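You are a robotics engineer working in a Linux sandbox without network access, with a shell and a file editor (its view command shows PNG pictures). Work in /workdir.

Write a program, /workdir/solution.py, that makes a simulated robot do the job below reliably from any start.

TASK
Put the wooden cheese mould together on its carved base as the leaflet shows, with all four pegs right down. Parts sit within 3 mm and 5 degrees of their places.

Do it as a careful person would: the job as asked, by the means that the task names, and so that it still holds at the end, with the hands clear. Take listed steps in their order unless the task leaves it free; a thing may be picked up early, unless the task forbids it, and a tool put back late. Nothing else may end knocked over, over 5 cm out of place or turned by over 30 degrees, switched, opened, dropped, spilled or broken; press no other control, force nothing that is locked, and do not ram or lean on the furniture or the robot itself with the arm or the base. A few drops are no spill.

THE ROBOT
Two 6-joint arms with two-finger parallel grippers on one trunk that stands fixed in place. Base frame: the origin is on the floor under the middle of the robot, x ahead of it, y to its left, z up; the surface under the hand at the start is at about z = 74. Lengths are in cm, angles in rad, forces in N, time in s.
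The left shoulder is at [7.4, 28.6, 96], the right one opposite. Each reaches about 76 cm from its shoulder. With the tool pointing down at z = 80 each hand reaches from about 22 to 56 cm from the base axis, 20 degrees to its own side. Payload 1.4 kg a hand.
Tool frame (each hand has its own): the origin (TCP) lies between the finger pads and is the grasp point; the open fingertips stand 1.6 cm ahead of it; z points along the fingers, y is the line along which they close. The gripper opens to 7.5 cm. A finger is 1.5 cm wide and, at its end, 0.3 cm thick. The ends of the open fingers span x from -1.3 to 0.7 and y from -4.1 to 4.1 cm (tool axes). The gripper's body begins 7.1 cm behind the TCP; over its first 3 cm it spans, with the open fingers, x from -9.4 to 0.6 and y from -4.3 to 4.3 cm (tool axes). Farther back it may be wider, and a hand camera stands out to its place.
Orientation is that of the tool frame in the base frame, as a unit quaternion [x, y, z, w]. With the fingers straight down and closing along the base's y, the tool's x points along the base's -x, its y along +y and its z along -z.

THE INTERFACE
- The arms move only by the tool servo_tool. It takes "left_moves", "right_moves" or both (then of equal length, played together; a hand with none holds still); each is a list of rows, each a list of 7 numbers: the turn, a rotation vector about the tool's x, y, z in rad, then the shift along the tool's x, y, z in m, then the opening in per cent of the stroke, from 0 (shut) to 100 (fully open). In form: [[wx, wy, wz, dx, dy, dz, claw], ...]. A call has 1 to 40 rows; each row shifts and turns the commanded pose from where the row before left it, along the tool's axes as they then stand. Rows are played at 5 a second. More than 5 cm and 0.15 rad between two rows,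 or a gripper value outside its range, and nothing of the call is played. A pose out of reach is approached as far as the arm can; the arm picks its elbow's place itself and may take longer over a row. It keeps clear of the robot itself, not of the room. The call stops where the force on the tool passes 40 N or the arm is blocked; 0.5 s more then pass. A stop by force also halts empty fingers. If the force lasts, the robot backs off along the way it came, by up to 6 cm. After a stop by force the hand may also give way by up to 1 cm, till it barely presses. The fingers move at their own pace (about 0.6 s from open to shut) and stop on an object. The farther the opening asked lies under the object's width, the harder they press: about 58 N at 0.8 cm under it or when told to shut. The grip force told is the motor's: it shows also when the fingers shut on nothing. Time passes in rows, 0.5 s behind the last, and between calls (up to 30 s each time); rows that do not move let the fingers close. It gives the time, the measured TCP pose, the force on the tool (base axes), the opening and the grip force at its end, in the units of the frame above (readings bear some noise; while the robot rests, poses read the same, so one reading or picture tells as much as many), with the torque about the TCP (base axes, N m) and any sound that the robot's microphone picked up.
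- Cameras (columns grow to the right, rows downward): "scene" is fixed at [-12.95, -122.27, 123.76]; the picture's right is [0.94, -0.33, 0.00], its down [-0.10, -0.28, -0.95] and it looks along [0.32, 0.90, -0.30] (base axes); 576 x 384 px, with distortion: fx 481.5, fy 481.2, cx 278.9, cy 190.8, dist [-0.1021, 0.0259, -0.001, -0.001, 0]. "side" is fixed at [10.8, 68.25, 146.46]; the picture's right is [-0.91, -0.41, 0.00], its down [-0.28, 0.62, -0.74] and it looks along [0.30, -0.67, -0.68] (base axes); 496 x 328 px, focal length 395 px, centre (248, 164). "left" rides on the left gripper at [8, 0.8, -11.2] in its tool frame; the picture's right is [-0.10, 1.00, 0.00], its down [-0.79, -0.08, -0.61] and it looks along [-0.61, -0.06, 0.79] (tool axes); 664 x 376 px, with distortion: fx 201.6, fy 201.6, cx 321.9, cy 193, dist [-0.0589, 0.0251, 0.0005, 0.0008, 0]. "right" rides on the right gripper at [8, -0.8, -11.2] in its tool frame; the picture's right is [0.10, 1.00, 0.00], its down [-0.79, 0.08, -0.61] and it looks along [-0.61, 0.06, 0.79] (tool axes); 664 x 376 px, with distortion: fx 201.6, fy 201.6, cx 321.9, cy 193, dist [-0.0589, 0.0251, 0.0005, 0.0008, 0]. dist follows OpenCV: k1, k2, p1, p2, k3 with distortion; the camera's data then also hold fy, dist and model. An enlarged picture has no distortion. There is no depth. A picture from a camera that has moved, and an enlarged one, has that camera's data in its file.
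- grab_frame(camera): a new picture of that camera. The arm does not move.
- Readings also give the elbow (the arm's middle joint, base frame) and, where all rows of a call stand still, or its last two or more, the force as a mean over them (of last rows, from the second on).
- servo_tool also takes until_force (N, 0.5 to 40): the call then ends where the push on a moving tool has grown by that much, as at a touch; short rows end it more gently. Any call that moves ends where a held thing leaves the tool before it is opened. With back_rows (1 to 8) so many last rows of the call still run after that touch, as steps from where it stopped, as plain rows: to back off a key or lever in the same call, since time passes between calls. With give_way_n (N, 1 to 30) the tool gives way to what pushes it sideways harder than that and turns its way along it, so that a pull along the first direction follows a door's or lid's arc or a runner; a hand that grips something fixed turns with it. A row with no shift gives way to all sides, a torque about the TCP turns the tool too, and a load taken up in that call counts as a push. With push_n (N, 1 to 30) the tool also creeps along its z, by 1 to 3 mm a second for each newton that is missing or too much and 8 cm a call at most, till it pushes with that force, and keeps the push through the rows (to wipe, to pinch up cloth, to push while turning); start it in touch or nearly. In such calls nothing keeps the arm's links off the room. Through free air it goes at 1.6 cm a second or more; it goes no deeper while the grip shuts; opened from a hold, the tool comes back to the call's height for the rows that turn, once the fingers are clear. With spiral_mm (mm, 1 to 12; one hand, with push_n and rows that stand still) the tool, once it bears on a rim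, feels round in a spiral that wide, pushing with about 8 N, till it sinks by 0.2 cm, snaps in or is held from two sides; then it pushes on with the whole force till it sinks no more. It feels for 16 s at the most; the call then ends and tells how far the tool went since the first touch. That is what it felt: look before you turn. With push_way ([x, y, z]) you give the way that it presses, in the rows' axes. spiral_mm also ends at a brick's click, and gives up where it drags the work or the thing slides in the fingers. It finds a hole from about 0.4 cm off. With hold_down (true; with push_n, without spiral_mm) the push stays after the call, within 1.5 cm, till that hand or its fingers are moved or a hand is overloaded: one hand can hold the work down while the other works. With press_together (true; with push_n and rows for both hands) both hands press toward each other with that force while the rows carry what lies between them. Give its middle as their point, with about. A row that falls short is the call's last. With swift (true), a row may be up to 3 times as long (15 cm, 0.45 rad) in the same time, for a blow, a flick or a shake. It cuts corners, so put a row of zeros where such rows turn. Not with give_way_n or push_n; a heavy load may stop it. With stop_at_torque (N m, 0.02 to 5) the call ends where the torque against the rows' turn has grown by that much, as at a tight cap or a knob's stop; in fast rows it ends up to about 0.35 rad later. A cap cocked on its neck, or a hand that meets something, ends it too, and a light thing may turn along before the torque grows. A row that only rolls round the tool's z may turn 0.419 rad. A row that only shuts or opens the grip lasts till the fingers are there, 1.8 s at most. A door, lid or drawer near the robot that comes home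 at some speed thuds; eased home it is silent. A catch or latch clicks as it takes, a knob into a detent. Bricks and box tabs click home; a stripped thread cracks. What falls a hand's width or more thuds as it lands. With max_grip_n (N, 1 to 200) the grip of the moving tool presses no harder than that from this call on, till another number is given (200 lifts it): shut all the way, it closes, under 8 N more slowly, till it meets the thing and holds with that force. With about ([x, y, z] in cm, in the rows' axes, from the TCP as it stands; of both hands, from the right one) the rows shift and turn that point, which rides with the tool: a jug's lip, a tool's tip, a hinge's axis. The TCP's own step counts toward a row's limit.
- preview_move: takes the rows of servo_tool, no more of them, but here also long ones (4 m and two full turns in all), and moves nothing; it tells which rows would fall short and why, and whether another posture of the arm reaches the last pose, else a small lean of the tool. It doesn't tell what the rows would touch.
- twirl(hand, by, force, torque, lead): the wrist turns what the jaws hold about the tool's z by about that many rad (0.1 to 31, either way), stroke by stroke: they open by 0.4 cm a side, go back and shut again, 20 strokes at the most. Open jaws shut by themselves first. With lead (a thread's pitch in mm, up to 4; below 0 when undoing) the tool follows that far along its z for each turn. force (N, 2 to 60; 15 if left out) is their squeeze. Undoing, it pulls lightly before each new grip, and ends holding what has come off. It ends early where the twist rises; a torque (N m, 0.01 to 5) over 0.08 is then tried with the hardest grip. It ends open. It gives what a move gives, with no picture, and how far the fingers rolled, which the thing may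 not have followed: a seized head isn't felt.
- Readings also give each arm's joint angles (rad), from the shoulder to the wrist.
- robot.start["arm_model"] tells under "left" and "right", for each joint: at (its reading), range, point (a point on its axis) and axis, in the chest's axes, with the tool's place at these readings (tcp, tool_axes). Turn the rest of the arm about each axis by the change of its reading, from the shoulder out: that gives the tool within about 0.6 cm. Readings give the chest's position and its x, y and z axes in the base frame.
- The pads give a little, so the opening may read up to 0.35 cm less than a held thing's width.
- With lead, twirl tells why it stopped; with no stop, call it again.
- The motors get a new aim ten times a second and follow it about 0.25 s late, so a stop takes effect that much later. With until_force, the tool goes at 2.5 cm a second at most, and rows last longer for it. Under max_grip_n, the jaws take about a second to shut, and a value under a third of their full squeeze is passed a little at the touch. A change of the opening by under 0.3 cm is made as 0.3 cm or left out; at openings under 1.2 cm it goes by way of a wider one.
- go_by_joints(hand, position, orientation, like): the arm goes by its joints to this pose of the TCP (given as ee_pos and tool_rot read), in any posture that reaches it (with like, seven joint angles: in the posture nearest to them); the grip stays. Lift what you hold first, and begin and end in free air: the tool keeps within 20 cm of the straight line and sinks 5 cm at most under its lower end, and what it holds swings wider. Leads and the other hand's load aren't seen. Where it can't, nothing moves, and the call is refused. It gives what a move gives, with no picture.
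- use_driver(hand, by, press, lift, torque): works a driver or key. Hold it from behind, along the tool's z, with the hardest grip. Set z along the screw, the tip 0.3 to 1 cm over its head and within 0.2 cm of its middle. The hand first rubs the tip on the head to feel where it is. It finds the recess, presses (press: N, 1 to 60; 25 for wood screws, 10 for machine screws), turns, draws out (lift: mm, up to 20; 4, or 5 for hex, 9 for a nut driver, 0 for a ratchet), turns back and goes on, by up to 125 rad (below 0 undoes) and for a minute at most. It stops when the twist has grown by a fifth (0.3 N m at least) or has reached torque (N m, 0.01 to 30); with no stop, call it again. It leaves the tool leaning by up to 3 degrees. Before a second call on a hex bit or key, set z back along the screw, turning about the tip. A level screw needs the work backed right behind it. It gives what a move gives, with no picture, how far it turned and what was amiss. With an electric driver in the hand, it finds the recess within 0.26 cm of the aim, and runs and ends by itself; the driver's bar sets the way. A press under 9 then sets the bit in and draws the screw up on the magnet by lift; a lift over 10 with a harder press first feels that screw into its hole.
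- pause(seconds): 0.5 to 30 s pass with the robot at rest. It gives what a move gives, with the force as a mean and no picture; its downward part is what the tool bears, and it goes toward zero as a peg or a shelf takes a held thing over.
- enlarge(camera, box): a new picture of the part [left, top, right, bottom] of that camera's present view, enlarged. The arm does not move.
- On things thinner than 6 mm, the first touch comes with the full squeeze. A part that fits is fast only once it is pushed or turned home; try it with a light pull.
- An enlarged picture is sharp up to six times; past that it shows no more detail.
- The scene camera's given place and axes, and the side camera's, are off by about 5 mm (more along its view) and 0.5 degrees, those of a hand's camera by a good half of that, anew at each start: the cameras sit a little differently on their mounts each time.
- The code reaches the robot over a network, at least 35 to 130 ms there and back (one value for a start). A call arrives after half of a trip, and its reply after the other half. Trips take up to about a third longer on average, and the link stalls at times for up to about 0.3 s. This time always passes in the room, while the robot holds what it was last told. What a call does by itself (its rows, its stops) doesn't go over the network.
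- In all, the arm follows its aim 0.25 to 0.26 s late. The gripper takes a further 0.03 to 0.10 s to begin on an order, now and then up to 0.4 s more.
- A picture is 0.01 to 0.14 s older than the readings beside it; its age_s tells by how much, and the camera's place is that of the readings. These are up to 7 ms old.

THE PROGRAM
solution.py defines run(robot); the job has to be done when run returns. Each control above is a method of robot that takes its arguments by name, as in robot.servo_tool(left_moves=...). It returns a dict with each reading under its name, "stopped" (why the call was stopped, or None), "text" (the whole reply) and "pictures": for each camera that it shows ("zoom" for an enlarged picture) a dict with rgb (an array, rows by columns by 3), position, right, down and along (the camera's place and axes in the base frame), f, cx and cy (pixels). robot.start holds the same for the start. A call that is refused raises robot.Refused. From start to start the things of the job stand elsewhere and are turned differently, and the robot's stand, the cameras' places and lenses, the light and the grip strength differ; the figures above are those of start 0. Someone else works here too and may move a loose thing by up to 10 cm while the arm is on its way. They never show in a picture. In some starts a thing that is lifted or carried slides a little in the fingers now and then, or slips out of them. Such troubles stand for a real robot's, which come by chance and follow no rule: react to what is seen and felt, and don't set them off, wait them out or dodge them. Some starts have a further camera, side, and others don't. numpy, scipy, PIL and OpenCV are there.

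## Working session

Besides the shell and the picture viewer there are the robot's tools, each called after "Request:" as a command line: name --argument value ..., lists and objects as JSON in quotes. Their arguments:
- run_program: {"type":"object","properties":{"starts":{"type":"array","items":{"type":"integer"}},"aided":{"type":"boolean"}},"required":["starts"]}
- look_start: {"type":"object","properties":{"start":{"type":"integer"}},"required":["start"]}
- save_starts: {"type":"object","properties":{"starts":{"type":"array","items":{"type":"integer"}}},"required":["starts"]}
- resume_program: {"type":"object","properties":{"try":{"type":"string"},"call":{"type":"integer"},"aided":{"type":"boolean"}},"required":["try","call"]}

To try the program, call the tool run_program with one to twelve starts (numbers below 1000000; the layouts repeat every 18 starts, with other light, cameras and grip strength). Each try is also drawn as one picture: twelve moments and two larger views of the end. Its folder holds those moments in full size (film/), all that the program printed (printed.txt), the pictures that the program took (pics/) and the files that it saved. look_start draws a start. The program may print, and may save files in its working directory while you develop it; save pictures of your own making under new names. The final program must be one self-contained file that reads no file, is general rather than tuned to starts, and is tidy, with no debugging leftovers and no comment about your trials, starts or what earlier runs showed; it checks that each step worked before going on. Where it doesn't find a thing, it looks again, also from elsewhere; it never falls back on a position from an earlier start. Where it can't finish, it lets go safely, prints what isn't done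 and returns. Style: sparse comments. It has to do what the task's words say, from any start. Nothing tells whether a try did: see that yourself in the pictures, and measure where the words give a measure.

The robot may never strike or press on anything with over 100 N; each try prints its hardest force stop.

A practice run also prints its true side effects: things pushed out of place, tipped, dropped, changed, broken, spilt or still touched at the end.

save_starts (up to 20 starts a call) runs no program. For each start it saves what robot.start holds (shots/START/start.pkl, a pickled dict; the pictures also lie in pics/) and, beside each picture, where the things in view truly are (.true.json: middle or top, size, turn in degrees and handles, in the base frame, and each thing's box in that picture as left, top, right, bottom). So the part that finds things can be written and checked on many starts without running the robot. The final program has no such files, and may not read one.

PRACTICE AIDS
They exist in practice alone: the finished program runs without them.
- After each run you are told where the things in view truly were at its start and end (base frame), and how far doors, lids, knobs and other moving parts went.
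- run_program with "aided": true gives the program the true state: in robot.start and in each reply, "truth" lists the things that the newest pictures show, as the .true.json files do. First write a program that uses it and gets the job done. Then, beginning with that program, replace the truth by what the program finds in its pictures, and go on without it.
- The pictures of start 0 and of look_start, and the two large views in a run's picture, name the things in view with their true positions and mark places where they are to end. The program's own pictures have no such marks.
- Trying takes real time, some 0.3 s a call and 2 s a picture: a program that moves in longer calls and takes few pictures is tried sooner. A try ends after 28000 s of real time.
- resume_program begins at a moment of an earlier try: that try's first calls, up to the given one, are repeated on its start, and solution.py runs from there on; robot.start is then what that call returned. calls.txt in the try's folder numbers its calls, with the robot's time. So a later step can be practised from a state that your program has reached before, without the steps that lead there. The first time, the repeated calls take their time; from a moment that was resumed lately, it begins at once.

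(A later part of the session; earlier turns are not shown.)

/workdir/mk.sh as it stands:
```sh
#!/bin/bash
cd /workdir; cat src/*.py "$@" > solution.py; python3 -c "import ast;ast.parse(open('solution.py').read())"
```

```bash
cd /workdir && sed -n 1,290p src/h_job.py
```

```text
# ---------------------------------------------------------------- the job

class Job(Finder):
    def stray(self, arm):
        """The held part's pose in the seat it is meant for."""
        return inv(self.base.T @ arm.seat) @ arm.load

    def aim(self, arm, T):
        """The tool pose that holds the part at T in the seat it is meant for."""
        return self.base.T @ arm.seat @ T @ inv(arm.grip)

    def grasp(self, arm, part, way, hold):
        """Closes the fingers on a part; `way` is the pose, in its own frame, in which they are to meet it."""
        def goal(up):
            return part.T @ way @ shift(z=up) @ hold

        anchor, fine, lying = part.on or part, 0.13 if part.shape is PEG else 0.22, part.lying
        if abs(arm.gap - opening(part)) > 0.2:
            arm.set_claw(opening(part))
        if self.other(arm).held is not part:
            self.park(self.other(arm))
        arm.failures.append(goal(0))
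        self.travel(arm, goal(6))
        self.see(arm, anchor, 2.2)
        hover = 2.2 if part.shape in (PEG, BASE) else 3.2
        arm.slide(goal(hover), pace=1.0)
        self.see(arm, anchor, 2.0 if anchor.wall else 0.6)
        arm.settle(goal(hover), (0, 0, 1), (0.3, 0.25, 0.4, 0.035, 0.035, 0.035), goal(0), tries=5)
        arm.slide(goal(0), pace=0.8)
        arm.settle(goal(0), (0, 0, 1), (1.2 * fine, fine, fine, 0.025, 0.03, 0.025), goal(0), tries=5)
        miss = inv(arm.T) @ goal(0)
        if miss[2, 3] > 0.9:
            raise Trouble(f'the {arm.name} hand does not get round the {part.name}')
        arm.set_claw(0)
        if abs(arm.gap - (WALL_H - 0.05 if lying and part.wall else GRIPPED[part.shape])) > 0.35:
            raise Trouble(f'the {arm.name} hand missed the {part.name}')
        arm.failures.pop()
        if part.on is self.base:
            self.see(arm, self.base)
            arm.grip, arm.slack, arm.seat = inv(arm.T) @ part.T @ way, FIRM, part.seat @ way
        else:
            arm.grip, arm.slack, arm.seat = twist(np.r_[miss[:3, 3], rotv(miss)] * (1, 0, 1, 0, 1, 0)) @ inv(hold), LOOSE, None
        if lying:
            arm.grip = arm.grip @ inv(way)
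        arm.held, part.on, part.T = part, None, arm.load

    def let_go(self, arm, seated):
        part, arm.held = arm.held, None
        part.T, part.on, part.seat = arm.load, self.base if seated else None, arm.seat
        if seated and part.shape is PEG:
            part.seat = shift(*(inv(self.base.T) @ self.peg_place(arm, HOLE_X, WALL_H - PEG_SHAFT))[:3, 3])
            part.T = pose(self.base.T[:3, :3], part.T[:3, 3])
        arm.set_claw(max(OPENING[part.shape], arm.gap + 1.3))
        arm.slide(shift(z=4) @ arm.T, pace=0.8)

    def draw_base(self, path, arm, hold):
        """Pinches a rail of the base and slides it along the path."""
        base = self.base
        moves = [offset(base.T, T) for T in path]
        self.grasp(arm, base, np.eye(4), hold)
        goals = [moved(shift(z=0.1) @ base.T, move) for move in moves]
        arm.slide(*(goals @ inv(arm.grip)), pace=1.0)
        aim = goals[-1]
        for _ in range(3):
            miss = offset(arm.load, goals[-1]) * (1, 1, 0, 0, 0, 1)
            if np.linalg.norm(miss) > 0.6 or abs(miss[5]) > 0.05:
                aim = moved(aim, miss)
                arm.slide(aim @ inv(arm.grip), pace=0.6)
        arm.relax()
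        self.let_go(arm, False)
        base.T = flat(*base.T[:2, 3], TABLE_Z, yaw_of(base.T))
        self.see(arm, base, 1.5)

    def land(self, arm, height):
        """Lowers the held part till it stands on something that is about so high."""
        arm.sink(arm.load[2, 3] - height + 0.3)
        for _ in range(4):
            before = arm.load[2, 3]
            arm.press(shift(z=-0.3) @ arm.T, 3)
            if before - arm.load[2, 3] < 0.3:
                break
        arm.relax()

    def gauge(self, arm, height, region=None):
        """The held part stands this high on the base: that tells how far off it is along the line of sight.
        A wall is first let settle flat between the fingers."""
        part, wall = arm.held, arm.held.wall
        if wall:
            arm.set_claw(THICK + 0.7)
            arm.set_claw(0)
        arm.slack = FIRM
        view = self.see(arm, self.base, 0.6, region)
        grip, share = arm.grip, part.share
        foot = shift(wall * part.shape.solids[0].pts[:, 0].max() * np.sign((inv(arm.load) @ arm.camera)[0, 3]))
        T = arm.load @ foot @ turn(y=wall * np.arcsin(arm.load[2, 0]))
        sight = (T - arm.camera)[:3, 3]
        arm.grip = inv(arm.T) @ shift(*sight / sight[2] * (self.base.T[2, 3] + height - T[2, 3])) @ T @ inv(foot)
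        arm.slack = ON_EDGE if wall else ON_TIP
        self.look(arm, view, self.base)
        arm.slack = FIRM
        if part.share < share - (0.25 if wall else 0.12):
            arm.grip = grip

    def put_tenon(self, arm):
        """Leaning a little, the wall is drawn across the groove till its lower edge catches in it."""
        base, inward = self.base, 2.8 * np.sign(inv(arm.seat)[1, 3])

        def goal(across, up, lean=4 * DEG):
            return self.aim(arm, shift(0, across, up) @ turn(x=lean))

        def height():
            return self.stray(arm)[2, 3]

        self.go(arm, goal(inward, 4.8, 0))
        self.see(arm, base, 2.2)
        for attempt, start in enumerate((0.15, 0.25, 0.1, 0.35, 0.0)):
            if attempt == 2 or arm.slack == LOOSE:
                arm.rise(1.3 - height())
                arm.slide(goal(inward, 1.8, 0), pace=0.8)
                self.see(arm, base)
                arm.settle(goal(inward, 0.6, 0), arm.grip[:3, 3], (0.25, 0.4, 0.3, 0.02, 0.03, 0.03), base.T, 0.8)
                self.land(arm, TABLE_Z + BASE_H)
                self.gauge(arm, BASE_H)
            arm.rise(1.3 - height())
            arm.slide(goal(start, 1.2), pace=0.8)
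            self.see(arm, base)
            arm.settle(goal(start, 0.6), arm.grip[:3, 3], (0.15, 0.08, 0.25, 0.015, 0.015, 0.008), base.T, 0.35)
            arm.sink(height() - 0.35)
            for across in (-0.3, -0.7, -1.1, -1.6):
                if height() > 0.3:
                    arm.slide(goal(across, -0.05), pace=0.25)
            arm.relax()
            self.see(arm, base)
            if height() < 0.4:
                arm.slide(goal(0, -0.1, 0), pace=0.3)
                arm.press(goal(0, 0, 0), 4)
                arm.relax()
                self.see(arm, base)
                if height() < 0.2:
                    return
        raise Trouble('a tenon wall does not go into its groove')

    def right_tenon(self, arm):
        """Works a wall that has ridden up back into its groove, and slides it to the middle."""
        if max(apply(self.stray(arm), ((-5, 0, 0), (5, 0, 0)))[:, 2]) > 0.2:
            for across in (0.5, -0.5, 0):
                arm.slide(self.aim(arm, shift(0, across, -0.1)), pace=0.25, force=-3 * UP)
        beyond = 0.0
        for left in range(5, -1, -1):
            arm.relax()
            self.see(arm, self.base)
            off = self.stray(arm)[0, 3]
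            if abs(off) < 0.15 or not left:
                break
            beyond = beyond * (beyond * off < 0) - (left < 5) * np.clip(0.7 * off, -0.6, 0.6)
            arm.slide(self.aim(arm, shift(beyond)), pace=0.3)

    def outward(self, arm):
        """The held slotted wall's seat in the world, with its y away from the base's middle."""
        return self.base.T @ min(SEATS[SLOTTED], key=lambda T: np.linalg.norm((T - arm.seat)[:3, 3]))

    def tips(self, arm):
        """The ends of the tenons that the held slotted wall passes over."""
        ends = np.array([apply(inv(self.outward(arm)) @ t.T, ((-9, 0, 3), (9, 0, 3))) for t in self.all(TENON, self.base)])
        return ends[range(2), ends[..., 1].argmax(1)]

    def before_tenons(self, arm, along, out, up=0.0):
        return shift(*self.outward(arm)[:3, :3] @ (along, out, up)) @ self.aim(arm, np.eye(4))

    def put_slotted(self, arm):
        """Sets the wall down on the base, before the tenons, and pushes it over them."""
        def goal(out, up):
            tips = self.tips(arm)
            return self.before_tenons(arm, tips[:, 0].mean(), tips[:, 1].max() + THICK / 2 + out, up)

        self.go(arm, goal(1.8, 5.8))
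        self.see(arm, self.base, 2.2)
        arm.slide(goal(1.2, 3), goal(0.8, 1.0), pace=0.6)
        self.see(arm, self.base)
        arm.settle(goal(0.5, 0), apply(arm.grip, (0, 0, 3)), (0.1, 0.15, 0.2, 0.02, 0.015, 0.012), self.outward(arm), 0.5)
        self.land(arm, TABLE_Z + DECK)
        self.see(arm, self.base)
        self.gauge(arm, DECK)
        self.push_home(arm)

    def push_home(self, arm):
        """Slides the held wall along the base, over the tenons and up to their shoulders."""
        def slots():
            return apply(inv(self.outward(arm)) @ arm.load, ((-SEAT, 0, 3), (SEAT, 0, 3)))

        def goal(out):
            return self.before_tenons(arm, 0.7 * self.tips(arm)[:, 0].mean(), out)

        def push(out, force):
            arm.slide(goal(out), pace=0.3, force=-force * self.outward(arm)[:3, 1] - 1.5 * UP)

        def lack():
            """How far the wall has still to go till it is over the ends of both tenons."""
            return slots()[:, 1].max() - THICK / 2 - self.tips(arm)[:, 1].min() + 0.55

        for attempt in range(7):
            if lack() < 0:
                break
            for _ in range(3):
                aim = goal(slots()[:, 1].mean()), apply(arm.grip, (0, 0, 3)), (0.08, 0.25, 0.3, 0.03, 0.02, 0.02), self.outward(arm)
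                if arm.settle(*aim, tries=0):
                    break
                arm.settle(*aim, tries=3, free=False)
                self.see(arm, self.base)
            if slots()[:, 2].max() > 3.07 or attempt:
                self.gauge(arm, DECK)
            before, drag = self.tips(arm)[:, 1], 0.8
            for _ in range(4):
                out = slots()[:, 1].mean() - min(lack() + 0.15, 1.2)
                push(out, drag)
                self.see(arm, self.base)
                drag += np.clip(slots()[:, 1].mean() - out, -0.3, 0.8)
                if lack() < 0 or (before - self.tips(arm)[:, 1]).max() > 0.25:
                    break
        else:
            raise Trouble('a slotted wall does not go over the tenons')
        for force in (1.3, 2, 3, 4, 5.5):
            push(-0.1, force)
            arm.relax()
            self.see(arm, self.base)
            if slots()[:, 1].max() < 0.06:
                break

    def peg_wall(self, arm):
        return min(self.all(TENON, self.base), key=lambda t: np.linalg.norm((t.T - self.base.T @ arm.seat)[:3, 3]))

    def peg_place(self, arm, along=HOLE_X, height=TENON_TOP):
        """The held peg's pose with its tip on a point of the tenon wall in which its hole is."""
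        seat, wall = self.base.T @ arm.seat, self.peg_wall(arm)
        spot = apply(wall.T, (np.sign((inv(wall.T) @ seat)[0, 3]) * along, 0, height))
        return flat(*spot[:2], TABLE_Z + DECK + height, yaw_of(seat))

    def peg_miss(self, arm):
        """How far the held peg's tip is beside its hole, and above the hole's mouth."""
        miss = (arm.load - self.peg_place(arm))[:3, 3]
        return np.hypot(*miss[:2]), miss[2]

    def corner(self, arm):
        return apply(self.peg_place(arm), box((-3, 3), (-3, 3), (-2, 2)))

    def put_peg(self, arm):
        base = self.base

        def goal(along, height):
            return self.peg_place(arm, along, height) @ inv(arm.grip)

        def rise(height):
            arm.rise(TABLE_Z + DECK + height - arm.load[2, 3])

        def look():
            self.see(arm, base, 0.5, self.corner(arm))
            return self.peg_miss(arm)

        def gauge():
            rise(WALL_H + 1.2)
            arm.slide(goal(GAUGE_X, WALL_H + 1.5), pace=0.6)
            arm.slack = LOOSE
            look()
            arm.settle(goal(GAUGE_X, WALL_H), arm.grip[:3, 3], (0.25, 0.2, 0.3, 0.025, 0.025, 0.1), base.T, 0.8)
            self.land(arm, TABLE_Z + DECK + WALL_H)
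            self.gauge(arm, DECK + WALL_H, self.corner(arm))

        def descend():
            """Down past the slotted wall, wide of it."""
            rise(WALL_H + 1.1)
            arm.slide(goal(HOLE_X + 0.4, WALL_H + 1), pace=0.6)
            arm.settle(goal(HOLE_X + 0.4, WALL_H + 0.8), arm.grip[:3, 3], (0.25, 0.3, 0.5, 0.03, 0.03, 0.1), base.T, tries=3)
            arm.slide(goal(HOLE_X + 0.4, TENON_TOP + 0.8), pace=0.5)

        def enter():
            for _ in range(4):
                if look()[1] > 1.6 or arm.slack == LOOSE:
                    return False
                aim = goal(HOLE_X, TENON_TOP), arm.grip[:3, 3], (0.08, 0.08, 0.15, 0.025, 0.025, 0.1), base.T, 0.4
                if arm.settle(*aim, tries=0):
                    break
                arm.settle(*aim, tries=5)
            arm.sink(self.peg_miss(arm)[1] + 0.8)
            arm.slack = IN_HOLE
            arm.press(shift(z=-0.3) @ arm.T, 4)
            for force in (7, 12):
                arm.press(shift(z=-0.3) @ arm.T, force)
                arm.relax()
```

```bash
cd /workdir && sed -n 290,560p src/h_job.py; cat src/i_run.py
```

```text
                arm.relax()
                aside, over = look()
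                if not -0.45 < over < -0.22:
                    break
            return over < -0.33 and aside < 0.4

        self.go(arm, goal(GAUGE_X, WALL_H + 3.5))
        self.see(arm, base, 2.2)
        for attempt in range(8):
            if attempt % 2 == 0 or arm.slack == LOOSE:
                gauge()
            if self.peg_miss(arm)[1] > 1.5:
                descend()
            if enter():
                return self.drive(arm)
            if self.caught(arm):
                return
            rise(TENON_TOP + 1)
        raise Trouble('a peg does not find its hole')

    def caught(self, arm):
        """Lifts a pressed peg a little and tells whether its wall comes along; if so, both are set down again."""
        if arm.slack != IN_HOLE:
            return False
        wall, start = self.peg_wall(arm), arm.T
        hole = apply(inv(wall.T), self.peg_place(arm)[:3, 3])
        arm.rise(0.6)
        view = self.close_up(arm, self.base, 0.5, self.corner(arm))
        item = self.match(arm, view, arm.camera, self.base, 0.6)[2][self.things.index(wall)]
        if item.share > 0.6 and np.linalg.norm(apply(item.T - wall.T, hole)) < 0.3:
            arm.slack = FIRM
            return False
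        arm.slide(start, pace=0.3)
        arm.press(shift(z=-0.3) @ start, 8)
        arm.relax()
        return True

    def drive(self, arm):
        """Presses the held peg down its hole, no harder than it needs."""
        def left():
            return self.stray(arm)[2, 3]

        force, last, arm.slack = 10, left(), IN_HOLE
        while force < 33:
            before = left()
            arm.press(self.peg_place(arm, HOLE_X, WALL_H - PEG_SHAFT + max(before - 0.6, 0)) @ inv(arm.grip), force)
            if left() < -0.012 * force or before - left() < 0.3 or self.peg_miss(arm)[0] > 0.7:
                arm.relax()
                self.see(arm, self.base, 0.5, self.corner(arm))
                if self.peg_miss(arm)[0] > 0.5:
                    raise Trouble('a peg has left its hole')
                tips = apply(arm.T, gripper_points(arm.gap))[:, 2].min() - (TABLE_Z + DECK + WALL_H)
                if left() < 0.1 or last - 0.06 < left() and (left() < 0.25 or tips < 0.12):
                    break
                last = left()
            force += 4 * (before - left() < 0.8)
        arm.relax()

    def put(self, arm):
        {TENON: self.put_tenon, SLOTTED: self.put_slotted, PEG: self.put_peg}[arm.held.shape](arm)
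        self.let_go(arm, True)

    def free_seats(self, shape):
        return [k for k, seat in enumerate(SEATS[shape]) if self.vacant(self.base, seat)]

    def plan(self, part, k, things):
        """The safest way to a seat: risk, arm, how the part is met and held, its spin in the seat and the tool's tilt."""
        others, plans = [t for t in things if self.base not in (t, t.on) and t is not part], []
        for arm in self.arms:
            ways, grips, pick = pick_ways(arm, part, things)
            put = put_risk(arm, self.base.T, part.shape, k, others)
            risk = put.min(0) + pick.min(None if part.lying else 0)
            h = risk.argmin()
            w, g = np.unravel_index(pick.argmin(), pick.shape) if part.lying else (pick[:, h].argmin(), h)
            plans.append((risk[h], arm, ways[w], grips[g], SPINS[part.shape][put[:, h].argmin()], TILTS[h % len(TILTS)] * DEG))
        return min(plans, key=lambda plan: plan[0])

    def fill(self, shape, free):
        """Takes one loose part of this shape to one of the free seats; the hardest of the moves first."""
        parts = [t for t in self.all(shape) if t.on is not self.base]
        if fallen := [t for t in parts if t.lying and t.wall]:
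            return self.relay(fallen)
        best = {(part, k): self.plan(part, k, self.things) for part in parts for k in free}
        order = matchings([[best[part, k][0] for k in free] for part in parts])[1]
        part, k = max(((part, free[i]) for part, i in zip(parts, order)),
                      key=lambda key: (distance(key[0].pts, [self.base]) < 1, best[key][0]))
        if best[part, k][0] > HOPELESS and not part.on and part.relays < 2:
            return self.relay([part])
        self.move(part, SEATS[shape][k], *best[part, k])

    def lift(self, arm, part, way, hold, risk):
        if risk > 2 * HOPELESS:
            raise Trouble(f'a {part.name} is out of reach')
        self.grasp(arm, part, way, hold)
        part.mends = 0
        arm.slide(shift(z=3.5) @ arm.T, pace=0.6)

    def move(self, part, seat, risk, arm, way, hold, spin, tilt):
        self.lift(arm, part, way, hold, risk)
        if part.lying:
            self.upend(arm, tilt)
        arm.seat = seat @ spin
        self.put(arm)

    def upend(self, arm, tilt):
        """Lets a lightly held peg swing upright between the fingers."""
        self.go(arm, shift(z=2) @ sweep(arm, self.base, self.things, tilt)[0][0])
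        self.see(arm, self.base, 2.2)
        tools, grip = sweep(arm, self.base, self.things, tilt)
        arm.slide(*tools[:2], pace=0.6)
        arm.settle(tools[1], tol=(0.3, 0.3, 0.3, 0.04, 0.04, 0.04), tries=3)
        with arm.lightly(4):
            arm.slide(*tools[2:-1], pace=0.4)
            arm.settle(tools[-2], tol=(0.25, 0.25, 0.4, 0.04, 0.04, 0.04), tries=2, free=False)
            arm.relax()
        arm.grip = grip
        arm.slide(tools[-1], pace=0.6)
        self.see(arm, self.base)

    def relay(self, parts):
        """Takes the easiest of these parts to a better place; a lying wall is stood up on the way."""
        picks = []
        for part, arm in itertools.product(parts, self.arms):
            ways, grips, risk = pick_ways(arm, part, self.things)
            w, g = np.unravel_index(risk.argmin(), risk.shape)
            picks.append((arm, part, ways[w], grips[g], risk[w, g]))
        arm, part, *how = min(picks, key=lambda pick: pick[-1])
        part.relays += 1
        self.lift(arm, part, *how)
        self.set_down(self.hand_over(arm) if part.lying and part.wall else arm)

    def hand_over(self, giver):
        """The other hand takes a wall, which is held by its edges, by its faces."""
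        taker, wall = self.other(giver), giver.held
        offer = flat(38, 0, 90, 30 * DEG * giver.side) @ turn(x=45 * DEG * giver.side) @ shift(z=-WALL_H / 2)
        flip = min(WALL_FLIPS, key=lambda F: np.diag(offer @ inv(giver.grip @ F)) @ (1, 0, 1, 0))
        self.go(giver, offer @ inv(giver.grip @ flip))
        self.grasp(taker, wall, flip, TAKING_OVER)
        giver.held = None
        giver.set_claw(7.5)
        giver.slide(giver.T @ shift(z=-8), pace=1.0)
        return taker

    def set_down(self, arm):
        """Leaves the held part on a clear spot of the table from which it can be taken to a seat."""
        part, best = arm.held, (np.inf, None)
        others = [t for t in sum(self.lost, self.things) if t is not part]
        for risk, T in resting_places(arm, others, self.area)[:150]:
            if risk + 2 < best[0]:
                later = min(self.plan(Thing(part.shape, T), k, others)[0] for k in self.free_seats(part.shape))
                best = min(best, (risk + later, T), key=lambda place: place[0])
        goal = best[1]
        self.go(arm, shift(z=2.5) @ goal @ inv(arm.grip))
        self.land(arm, goal[2, 3])
        goal[:2, 3] = arm.load[:2, 3]
        try:
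            self.let_go(arm, False)
        finally:
            part.T = goal

    def fault(self, part):
        """How far a seated part is off, as a multiple of what is let pass."""
        T = inv(self.base.T @ part.seat) @ part.T
        if part.shape is PEG:
            return T[2, 3] / 0.16
        ends = apply(T, ((-5, 0, 0), (5, 0, 0)))
        if part.shape is SLOTTED:
            out = ends[:, 1] * -np.sign(inv(part.seat)[1, 3])
            return max(out.mean() / 0.2, out.max() / 0.28)
        return max(ends[:, 2].max() / 0.3, abs(T[0, 3]) / 0.4 * bool(self.free_seats(SLOTTED)))

    def inspect(self):
        """The seated parts that are off their places, in the order of building."""
        side, goal = vantage(self.base)
        arm = self.arms[side < 0]
        self.go(arm, goal)
        self.look(arm, self.see(arm, self.base, 2.2), self.base, play=ASKEW)
        seated = [t for shape in SEATS for t in self.all(shape, self.base)]
        for part in seated:
            if part.share < 0.3:
                part.on = None
                raise Trouble(f'a {part.name} is not in its place')
        return [t for t in seated if self.fault(t) > (1, 1, 1.4, 1.8)[min(t.mends, 3)]]

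    def mend(self, part):
        part.mends += 1
        ways, (tools, risk) = SPINS[part.shape], HOLDS[part.shape]
        pegs = [t for t in self.all(PEG, self.base) if t is not part]
        risk = risk + crowd_risk((part.T @ ways[:, None] @ tools)[None], THICK / 2, pegs)
        risk = risk + np.array([pick_ways(arm, part, self.things)[2][:len(ways)] for arm in self.arms])
        a, k, h = np.unravel_index(risk.argmin(), risk.shape)
        arm = self.arms[a]
        self.grasp(arm, part, ways[k], shift(z=0.35 * (part.shape is PEG)) @ tools[h])
        {TENON: self.right_tenon, SLOTTED: self.push_home, PEG: self.drive}[part.shape](arm)
        self.let_go(arm, True)

    def build(self):
        """Goes on from whatever state the mould is in; gives the parts that stay off their places."""
        for arm in self.arms:
            if arm.held:
                (self.set_down if arm.seat is None else self.put)(arm)
        if not self.all(TENON, self.base) and (move := better_place(self.arms, self.things, self.base)):
            self.draw_base(*move)
        while True:
            faults = self.inspect() if self.all(TENON, self.base) else []
            open_shapes = [shape for shape in SEATS if self.free_seats(shape)]
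            if mendable := [t for t in faults if t.mends < 5]:
                self.mend(mendable[0])
            elif open_shapes:
                self.fill(open_shapes[0], self.free_seats(open_shapes[0]))
            else:
                return faults

    def engaged(self, arm):
        """Whether the held part is so far in its seat that it must not be lifted."""
        if arm.seat is None or arm.held.mends:
            return arm.seat is not None
        x, y, z = self.stray(arm)[:3, 3]
        if arm.held.shape is PEG:
            return z < 2.3 and np.hypot(x, y) < 0.7 or self.caught(arm)
        return z < 0.35 and np.hypot(x, y) < 5

    def back_off(self, arm):
        """Brings a hand up from the work; it keeps a part that has no footing."""
        with contextlib.suppress(Trouble):
            arm.relax()
        if arm.held and (arm.held is self.base or self.engaged(arm)):
            self.let_go(arm, arm.held is not self.base)
        elif not arm.held and not arm.claw:
            arm.set_claw(arm.gap + 1.6)
        if arm.T[2, 3] < 90:
            arm.slide(shift(z=5) @ arm.T, pace=0.8)

    def work(self):
        """Gives what is left undone."""
        undone, searches = [], 0
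        for _ in range(12):
            try:
                self.survey()
                return [f'a {part.name} is not right in its place' for part in self.build()]
            except Trouble as trouble:
                undone, searches = [str(trouble)], searches + bool(self.lost)
                print('Starting over from what is there:', trouble)
            for arm in self.arms:
                with contextlib.suppress(Trouble):
                    self.back_off(arm)
            if searches == 2:
                break
        return undone + [f'{len(free)} x {NAMES[shape]} not put in' for shape in SEATS if (free := self.free_seats(shape))]

    def clear(self):
        for arm in self.arms:
            with contextlib.suppress(Trouble):
                if arm.held:
                    self.set_down(arm)
                self.park(arm)


def run(robot):
    job = Job(robot)
    undone = job.work()
    job.clear()
    print('Not done: ' + '; '.join(undone) if undone else 'The mould is put together.')
```

```bash
cd /workdir && cat exp/devlog.py exp/e21.py exp/e12.py off.py; ls runs | tail -30
```

```text
import pickle,time,builtins,traceback,copy,base64
np.set_printoptions(precision=2,suppress=True,linewidth=200,floatmode='fixed')
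LOG=open('log.txt','w')
class S: ident=0;n=0;calls=0;t=0;pic=0;truth=None;last=None;call0=0
def log(*a): print(f'[{S.calls} {S.t:.0f}s]',*a,file=LOG,flush=True)
def six(T): return np.r_[T[:3,3],rotv(T)/DEG]
def six_flat(T):
    y=yaw_of(T);return np.r_[T[:3,3],rotv(turn(z=-y)@T)[:2]/DEG,y/DEG]
def draw(view,C,items):
    im=view.rgb.copy()
    X,own,uv,n,kind,step,dark,w=outline(view,items,seen_from(C,items))
    if len(X)<1: return im
    off,suit=edge_candidates(view,uv,n,kind,step,dark,4)
    good=(suit*(np.abs(off)<1.6)).max(1)>0.15
    for p,g in zip(uv,good): cv2.circle(im,tuple(np.round(p*8).astype(int)),7,(0,255,0) if g else (255,0,255),-1,cv2.LINE_AA,3)
    return im
class Spy:
    def __init__(s,robot): s._r=robot;s.start=robot.start;s.Refused=robot.Refused
    def __getattr__(s,k):
        f=getattr(s._r,k)
        def g(**kw):
            r=f(**kw);S.calls+=1;S.t=r.get('t',S.t);S.reply=r if 'left_force' in r else getattr(S,'reply',None)
            if r.get('truth'): S.truth=r['truth'];S.all.update({(t['name'],tuple(t['centre'])):t for t in r['truth']})
            odd=[l for l in r.get('text','').splitlines() if not l.startswith(('t:','left_','right_','chest','truth')) and 'joints allow' not in l and k not in ('enlarge','grab_frame')]
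            if odd: log('TEXT',k,' | '.join(odd)[:420])
            return r
        return g
def wrapm(cls,name,after=None,before=None):
    if not hasattr(cls,name): return
    f=getattr(cls,name)
    def g(self,*a,**k):
        if before: before(self,*a,**k)
        r=f(self,*a,**k)
        if after: after(self,r,*a,**k)
        return r
    setattr(cls,name,g)
def dump(job):
    al=sum(job.lost,job.things);ix={t:i for i,t in enumerate(al)}
    return dict(things=[(t.name,t.T,ix.get(t.on),t.seat,t.mends) for t in al],lost=[[ix[t] for t in f] for f in job.lost],n=len(job.things),calls=S.calls,area=job.area,
        arms=[{**{k:copy.deepcopy(v) for k,v in vars(a).items() if k not in ('robot','lens','held')},'held':ix.get(a.held)} for a in job.arms])
def restore(job,st):
    sh={v:k for k,v in NAMES.items()}
    al=[Thing(sh[n],T,None,seat) for n,T,on,seat,m in st['things']]
    for t,(n,T,on,seat,m) in zip(al,st['things']): t.on=None if on is None else al[on];t.mends=m
    job.area=st.get('area');job.things=al[:st['n']];job.lost=[[al[i] for i in f] for f in st['lost']]
    job.base,job.block=[next(t for t in al if t.shape is s) for s in (BASE,BLOCK)]
    for a,d in zip(job.arms,st['arms']):
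        a.failures=[];vars(a).update(d);a.held=None if d['held'] is None else al[d['held']]
STATES=open('states.pkl','wb')
def keep(job,tag): pickle.dump((tag,dump(job)),STATES);STATES.flush()
def before_look(self,arm,view,anchor,*a,**k):
    S.ident=0;S.last=None;keep(self,('look',arm.name,self.things.index(anchor),a,'play' in k))
def after_match(self,r,arm,view,C,anchor,*a):
    if S.ident: log('      try',anchor.name,'lying' if anchor.T[2,2]<.5 else '','%.2f'%r[0],six_flat(anchor.T)[[0,1,5]])
    if S.last is None or r[0]>S.last[0]: S.last=(*r,view)
wrapm(Bench,'match',after_match)
def true_rel(anchor):
    tr=[t for t in S.truth or [] if t['name'] in SH]
    b=[t for t in tr if SH[t['name']] is anchor.shape]
    if not b: return []
    B=tpose(min(b,key=lambda t:np.linalg.norm(t['centre'][:2]-anchor.T[:2,3])))
    if abs(wrap(yaw_of(B)-yaw_of(anchor.T)))>1.57: B=B@turn(z=np.pi)
    return [(SH[t['name']],apply(inv(B),t['centre']),t['tilt']) for t in tr]
def after_look(self,r,arm,view,anchor,*a,**k):
    share,C,items,view=S.last;S.pic+=1
    im=draw(view,C,items);cv2.putText(im,f'call {S.calls}',(5,370),0,.5,(255,255,0))
    cv2.imwrite(f'fit{S.calls:03d}.jpg',im[...,::-1],[1,88])
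    e=arm.error
    log('look',arm.name,anchor.name,'%.2f'%share,six_flat(anchor.T)[[0,1,5]],'err',e[2:3],e[3:5]/DEG,'f',int(view.f),'' if r else 'FAILED','ASKEW' if 'play' in k else '')
    tr=true_rel(anchor)
    for t in self.things:
        if t is arm.held or (t.on is anchor and anchor.shape is BASE):
            T=inv(anchor.T)@t.T;mid=apply(T,(0,0,t.shape.pts[:,2].max()/2))
            c=[p for s,p,_ in tr if s is t.shape]
            d=min(c,key=lambda p:np.linalg.norm(p-mid))-mid if c else ''
            log('      ','HELD' if t is arm.held else '    ',t.name[:5],'%.2f'%t.share,six_flat(T),'true-est',d,*(('grip',six(inv(arm.grip))[:3]) if t is arm.held else ()))
wrapm(Bench,'look',after_look,before_look)
wrapm(Bench,'calibrate',lambda self,r,arm:log('cal',arm.name,arm.mount[:3,3]))
def bs(self,*a,**k): S.n=S.calls
def af(self,r,goal,point=(0,0,0),*a,**k):
    if S.calls>S.n: m=offset(self.T@shift(*point),goal@shift(*point));log('   settle',r,S.calls-S.n,m[:3],m[3:]/DEG)
wrapm(Arm,'settle',af,bs)
def asl(self,r,*g,**k): m=offset(self.T,g[-1]);log('   slide miss',m[:3],m[3:]/DEG,'F',S.reply[self.name+'_force'])
wrapm(Arm,'slide',asl)
def bsk(self,*d): S.T0=self.T
wrapm(Arm,'sink',lambda self,r,d:log('   sink %.2f'%d,offset(S.T0,self.T)[:3],'F',S.reply[self.name+'_force']),bsk)
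wrapm(Arm,'press',lambda self,r,g,f:log('   press',f,'moved',offset(S.T0@self.grip,self.load)[:3],'F',S.reply[self.name+'_force']),bsk)
wrapm(Arm,'set_claw',lambda self,r,w,**k:log('   claw',w,self.gap))
def bmove(self,part,seat,risk,arm,way,hold,spin,tilt):
    keep(self,('move',));log('MOVE',part.name,part.T[:2,3],'seat',seat[:2,3],'risk %.1f'%risk,arm.name,'skew %.0f'%(np.arccos(min(way[2,2],1))/DEG),'hold',hold[:3,3],'tilt %.0f'%(np.arcsin(hold[0,2])/DEG),'yaw %.0f'%(yaw_of(self.base.T@seat@spin)/DEG))
wrapm(Job,'move',None,bmove)
wrapm(Job,'draw_base',None,lambda self,path,arm,hold:log('DRAW',offset(self.base.T,path[-1]),arm.name,six(hold)))
for _n in ('put_tenon','put_slotted','put_peg','push_home','let_go','gauge','drive','right_tenon','inspect','survey','search','back_off','caught','set_down','relay','hand_over','upend'):
    wrapm(Job,_n,None,lambda self,*a,_n=_n,**k:(keep(self,(_n,)),log('>>',_n)))
def tpose(t):
    return flat(t['centre'][0],t['centre'][1],t['foot_top_z'][0],(t['yaw']+(90 if t['name']=='slotted wall' else 0))*DEG)
SH={'carved mould base':BASE,'tenon wall':TENON,'slotted wall':SLOTTED,'mould peg':PEG,'peg block':BLOCK}
def bid(self,arm,grey,pts): S.ident=1;log('identify',pts.mean(0));keep(self,('identify',arm.name,grey,pts))
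def aid(self,r,*a): S.ident=0
wrapm(Job,'identify',aid,bid)
def asur(self,r):
    tr=[t for t in S.all.values() if t['name'] in SH]
    for t in self.things:
        c=[u for u in tr if SH[u['name']] is t.shape]
        if not t.on and c:
            u=min(c,key=lambda u:np.linalg.norm(u['centre']-t.middle));log('FOUND',t.name,t.middle,'true-est',u['centre']-t.middle,'yaw %.0f'%(wrap(yaw_of(tpose(u))-yaw_of(t.T),np.pi)/DEG))
    S.all={}
wrapm(Job,'survey',asur)
wrapm(Job,'mend',None,lambda self,p:(keep(self,('mend',)),log('MEND',p.name,p.seat[:2,3],'%.2f'%self.fault(p)),S.notes.append('mend '+p.name[:5])))
wrapm(Job,'inspect',lambda self,r:log('faults',[t.name[0]+'%.1f'%self.fault(t) for t in self.things if t.on is self.base]))
_ti=Trouble.__init__
def ti(self,*a): _ti(self,*a);log('TROUBLE',*a)
Trouble.__init__=ti
S.all={};S.notes=[]
wrapm(Job,'lift',None,lambda self,arm,part,way,hold,risk:part.lying and log('LIFT',arm.name,part.name,part.middle,six_flat(part.T@way@hold),'risk %.1f'%risk))
def fresh_start(robot):
    pics={};tr={}
    for c in ('scene','left','right'):
        r=robot.grab_frame(camera=c);pics.update(r['pictures'])
        for t in r.get('truth') or []: tr[(t['name'],tuple(t['centre']))]=t
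    st=dict(robot.pause(seconds=0.5));st['pictures']=pics;st['truth']=list(tr.values())
    robot.start=st
def verdict(job):
    tr={}
    for c in ('scene','left','right'):
        for t in job.arms[0].robot.grab_frame(camera=c).get('truth') or []: tr[(t['name'],tuple(t['centre']))]=t
    S.truth=list(tr.values());o=[]
    for s,p,tilt in true_rel(job.base):
        if s in SEATS: o.append('%s%.2f'%(NAMES[s][0],min(np.linalg.norm(apply(T,(0,0,s.pts[:,2].max()/2))-p) for T in SEATS[s])))
    return ' '.join(sorted(o))
PLAYS=open('plays.pkl','wb')
_play=Arm.play
def play(self,qs,**o):
    q0,c0,st=self.q.copy(),joints(self.side,self.command)[0],self.stick.copy()
    fr=[f.name for f in traceback.extract_stack()[-9:-1] if f.name!='g']
    try: _play(self,qs,**o)
    finally: pickle.dump((S.calls,self.name,fr,q0,c0,np.array(qs),self.q.copy(),st,S.reply[self.name+'_force'],self.held and self.held.name),PLAYS);PLAYS.flush()
Arm.play=play
def resumed(robot,blob):
    spy=Spy(robot);fresh_start(spy);job=Job(spy);restore(job,pickle.loads(base64.b64decode(blob)));return job
class Enough(Exception): pass
def until(job,name,n=1):
    left=[n]
    def a(self,r,*a,**k):
        left[0]-=1
        if not left[0]: raise Enough
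    wrapm(Job,name,a)
    try: print(job.work())
    except Enough: print('enough')
    job.clear();print(S.notes,S.calls,verdict(job))
class Dropper(Spy):
    def servo_tool(s,**kw):
        g=Spy.__getattr__(s,'servo_tool');key=next(k for k in kw if k.endswith('_moves'));rows=kw[key];name=key[:-6]
        fr=[f.name for f in traceback.extract_stack()]
        arm=S.job.arms[name=='right']
        if arm.held and 'travel' in fr and any(f.startswith('put_') for f in fr) and len(rows)>8 and S.drops<3 and S.rng.random()<(.3 if arm.held.wall else .35):
            k=int(S.rng.integers(4,min(len(rows)-3,19)));S.drops+=1
            log('DROP',arm.held.name,'row',k,'of',len(rows));S.notes.append('DROP '+arm.held.name[:5])
            g(**{key:[r[:6]+[0.0 if i<k-1 else 34.0] for i,r in enumerate(rows[:k+1])]})
            r=g(**{key:[[0.0]*7]*4})
            r=dict(Spy.__getattr__(s,'go_by_joints')(hand=name,position=list(map(float,r[name+'_ee_pos'])),orientation=list(map(float,r[name+'_tool_rot']))));r['stopped']='slip'
            tr={}
            for c in ('scene',):
                for t in Spy.__getattr__(s,'grab_frame')(camera=c).get('truth') or []:
                    if t['name'] in SH: log('   LANDED',t['name'],t['centre'],'tilt',t['tilt'],'yaw',t['yaw'])
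            return r
        return g(**kw)
def run(robot):
    S.rng=np.random.default_rng(int(abs(sum(robot.start['pictures']['scene']['position']))*1e4));S.drops=0
    job=S.job=Job(Dropper(robot))
    undone=job.work()
    job.clear()
    print(undone,S.notes,S.calls,verdict(job))
def run(robot):
    job=Job(Spy(robot))
    undone=job.work()
    job.clear()
    print(undone,S.notes,S.calls,verdict(job))
import pickle,json,glob,sys,types
from PIL import Image
exec(''.join(open(f).read() for f in sorted(glob.glob('/workdir/src/*.py'))))
_s=open('/workdir/exp/devlog.py').read()
exec(_s[_s.index('def six('):_s.index('class Spy')]);exec(_s[_s.index('def restore('):_s.index('STATES=')])
np.set_printoptions(precision=2,suppress=True,linewidth=200,floatmode='fixed')
def states(run):
    f=open(f'/workdir/runs/{run}/states.pkl','rb');o=[]
    while True:
        try: o.append(pickle.load(f))
        except EOFError: return o
def pic(fn):
    p=json.load(open(fn[:-4]+'.json'));p['rgb']=np.array(Image.open(fn).convert('RGB'));return p
def pics(run): return sorted(glob.glob(f'/workdir/runs/{run}/pics/*_zoom.png'),key=lambda f:int(f.split('/')[-1].split('_')[0]))
def job_of(run,st):
    j=Job.__new__(Job);j.arms=[]
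    for n in ('left','right'):
        a=Arm.__new__(Arm);a.lens=View(pic(sorted(glob.glob(f'/workdir/runs/{run}/pics/*_{n}.png'))[0]));j.arms.append(a)
    restore(j,st);return j
def zoom_at(run,call):
    L=[l.split() for l in open(f'/workdir/runs/{run}/calls.txt') if l[0].isdigit()]
    k=sum(1 for l in L[:call] if l[-1]=='enlarge');return View(pic(pics(run)[k-1]))
def look_at(run,call,n=0):
    tag,st=[x for x in states(run) if x[1]['calls']==call and x[0][0]=='look'][n]
    j=job_of(run,st);return j,j.arms[tag[1]=='right'],zoom_at(run,call),j.things[tag[2]],tag[3]
047_start58
047_start59
047_start60
047_start61
047_start62
047_start63
047_start64
047_start65
048_start66
048_start67
048_start68
048_start69
049_start53
049_start67
050_start103
050_start121
050_start139
050_start157
050_start175
050_start85
051_start180
051_start181
051_start182
051_start183
051_start184
051_start185
051_start186
051_start187
051_start188
051_start189
```

```bash
cd /workdir && cat ed.py mkres.py lg.sh && grep -nE "DROP|LANDED|TROUBLE|identify|try |FOUND" runs/051_start184/log.txt | sed -n 1,70p | cut -c1-150
```

```text
def sub(f,a,b,n=1):
    f='/workdir/'+f;s=open(f).read();assert s.count(a)>=1,(f,a);open(f,'w').write(s.replace(a,b) if n==0 else s.replace(a,b,n))
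def cut(f,a,b,new=''):
    f='/workdir/'+f;s=open(f).read();i=s.index(a);j=s.index(b,i) if b else len(s);open(f,'w').write(s[:i]+new+s[j:])
# mkres.py run call tag 'code'
import pickle,sys,base64,os
f=open(f'runs/{sys.argv[1]}/states.pkl','rb')
while True:
    tag,st=pickle.load(f)
    if st['calls']==int(sys.argv[2]) and tag[0]==sys.argv[3]: break
open('exp/res.py','w').write('BLOB=%r\ndef run(robot):\n    job=resumed(robot,BLOB)\n'%base64.b64encode(pickle.dumps(st)).decode()+''.join('    '+l+'\n' for l in sys.argv[4].split('\n')))
os.system('./mk.sh exp/devlog.py exp/res.py')
#!/bin/bash
# lg.sh run from to [grep -v pattern]
awk -v a=$2 -v b=$3 '{n=substr($1,2)+0; if(n>=a&&n<=b) print}' runs/$1/log.txt | grep -v "${4:-zzzz}" | sed -E 's/^\[([0-9]+) [0-9]+s\]/\1/; s/ +/ /g; s/\[ /[/g; s/true-est/d/; s/-0\.00/0/g; s/0\.00/0/g' | cut -c1-${W:-135}
4:[6 8s] identify [39.00 -6.00 75.60]
5:[7 8s]       try peg block  0.97 [39.00 -6.00 75.00]
6:[7 8s]       try tenon wall  0.31 [38.50 -4.50 75.00]
7:[7 8s]       try tenon wall lying 0.33 [36.60 -5.72 75.00]
8:[7 8s]       try slotted wall  0.42 [39.00 -5.00 75.00]
9:[7 8s]       try slotted wall lying 0.42 [36.10 -6.72 75.00]
11:[7 8s] identify [59.00  2.00 75.43]
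12:[8 8s]       try base  0.97 [59.50  2.00 82.50]
14:[8 8s] identify [44.00 24.00 77.00]
15:[9 8s]       try tenon wall  0.96 [44.00 24.50 -7.50]
16:[9 8s]       try slotted wall  0.80 [46.50 24.00 -7.50]
18:[9 8s] identify [61.00 25.00 77.00]
19:[10 8s]       try tenon wall  0.37 [61.00 25.00 37.50]
20:[10 8s]       try tenon wall lying 0.42 [61.88 27.62 45.00]
21:[10 8s]       try slotted wall  0.96 [61.50 25.50 45.00]
22:[10 8s]       try slotted wall lying 0.39 [61.62 27.83 52.50]
24:[10 8s] identify [ 32.00 -12.00  77.00]
25:[11 8s]       try tenon wall  0.00 [ 31.50  -8.50 -90.00]
26:[11 8s]       try tenon wall  0.00 [ 32.50 -15.50 -82.50]
27:[11 8s]       try slotted wall  0.61 [ 31.00  -8.00 -90.00]
28:[11 8s]       try slotted wall  0.05 [ 32.00 -15.00 -90.00]
32:[18 27s] identify [ 52.00 -28.00  77.00]
33:[19 27s]       try tenon wall  0.43 [ 51.50 -27.50 -75.00]
34:[19 27s]       try tenon wall lying 0.13 [ 56.27 -27.35 -67.50]
35:[19 27s]       try slotted wall  0.96 [ 52.00 -27.50 -75.00]
36:[19 27s]       try slotted wall lying 0.42 [ 56.47 -27.11 -82.50]
38:[19 27s] identify [ 44.00 -36.00  77.00]
39:[20 27s]       try tenon wall  0.98 [ 44.50 -37.00 -82.50]
41:[20 27s] FOUND peg block [40.73 -5.01 75.60] true-est [-1.33 -0.29  0.00] yaw -4
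42:[20 27s] FOUND base [58.61  0.43 75.00] true-est [-0.41  0.47 -0.00] yaw 1
43:[20 27s] FOUND tenon wall [43.79 24.15 77.00] true-est [ 0.11 -0.35  0.00] yaw -3
44:[20 27s] FOUND slotted wall [61.62 25.81 77.00] true-est [ 0.18 -1.41 -0.00] yaw -3
45:[20 27s] FOUND slotted wall [ 51.60 -27.59  77.00] true-est [ 0.10  0.39 -0.00] yaw 1
46:[20 27s] FOUND tenon wall [ 44.34 -36.96  77.00] true-est [ 0.26  0.26 -0.00] yaw 1
73:[50 96s] TROUBLE a tenon wall slipped out of the left hand
80:[57 109s] identify [54.00 -5.00 75.43]
81:[58 109s]       try peg block  0.36 [58.00 -1.50 73.61]
82:[58 109s]       try base  0.57 [54.00 -4.50 82.55]
83:[58 109s]       try tenon wall  0.29 [  56.00   -2.00 -101.54]
84:[58 109s]       try tenon wall lying 0.25 [  60.44   -5.10 -101.54]
85:[58 109s]       try slotted wall  0.40 [  56.00   -2.00 -100.48]
86:[58 109s]       try slotted wall lying 0.43 [ 60.49  -4.26 -85.48]
87:[58 109s] identify [41.00 -6.00 75.60]
88:[59 109s]       try peg block  0.94 [41.00 -6.00 73.61]
89:[59 109s]       try tenon wall  0.29 [  40.50   -5.50 -101.54]
90:[59 109s]       try tenon wall lying 0.20 [  44.34   -7.48 -109.04]
91:[59 109s]       try slotted wall  0.46 [  40.00   -5.00 -107.98]
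92:[59 109s]       try slotted wall lying 0.44 [  44.35   -8.43 -107.98]
94:[59 109s] identify [ 32.00 -10.00  77.00]
95:[60 109s]       try tenon wall  0.39 [ 32.00  -7.50 -86.54]
96:[60 109s]       try tenon wall lying 0.42 [ 32.49  -6.32 -86.54]
97:[60 109s]       try tenon wall lying 0.43 [ 32.99 -13.32 -86.54]
98:[60 109s]       try slotted wall  0.44 [ 31.00  -6.00 -92.98]
99:[60 109s]       try slotted wall  0.36 [ 32.00 -13.00 -85.48]
100:[60 109s]       try slotted wall lying 0.47 [ 32.49  -6.26 -85.48]
101:[60 109s]       try slotted wall lying 0.49 [ 32.99 -13.26 -85.48]
102:[60 109s] identify [31.00 -2.00 77.00]
103:[61 109s]       try tenon wall  0.05 [ 31.00  -6.00 -94.04]
104:[61 109s]       try tenon wall  0.00 [  29.50    2.00 -101.54]
105:[61 109s]       try tenon wall lying 0.27 [ 32.49  -5.82 -86.54]
106:[61 109s]       try tenon wall lying 0.30 [ 31.99   2.18 -86.54]
107:[61 109s]       try slotted wall  0.46 [ 31.00  -6.00 -92.98]
108:[61 109s]       try slotted wall  0.43 [ 31.50   1.50 -85.48]
109:[61 109s]       try slotted wall lying 0.33 [ 32.49  -4.26 -85.48]
111:[66 129s] identify [53.00 -6.00 75.43]
112:[67 129s]       try base  0.62 [52.50 -5.50 75.05]
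113:[67 129s]       try tenon wall  0.24 [  55.00   -3.00 -101.54]
114:[67 129s]       try tenon wall lying 0.35 [  58.94   -3.10 -101.54]
115:[67 129s]       try slotted wall  0.24 [  55.00   -3.00 -100.48]
116:[67 129s]       try slotted wall lying 0.20 [  58.71   -4.29 -115.48]
```

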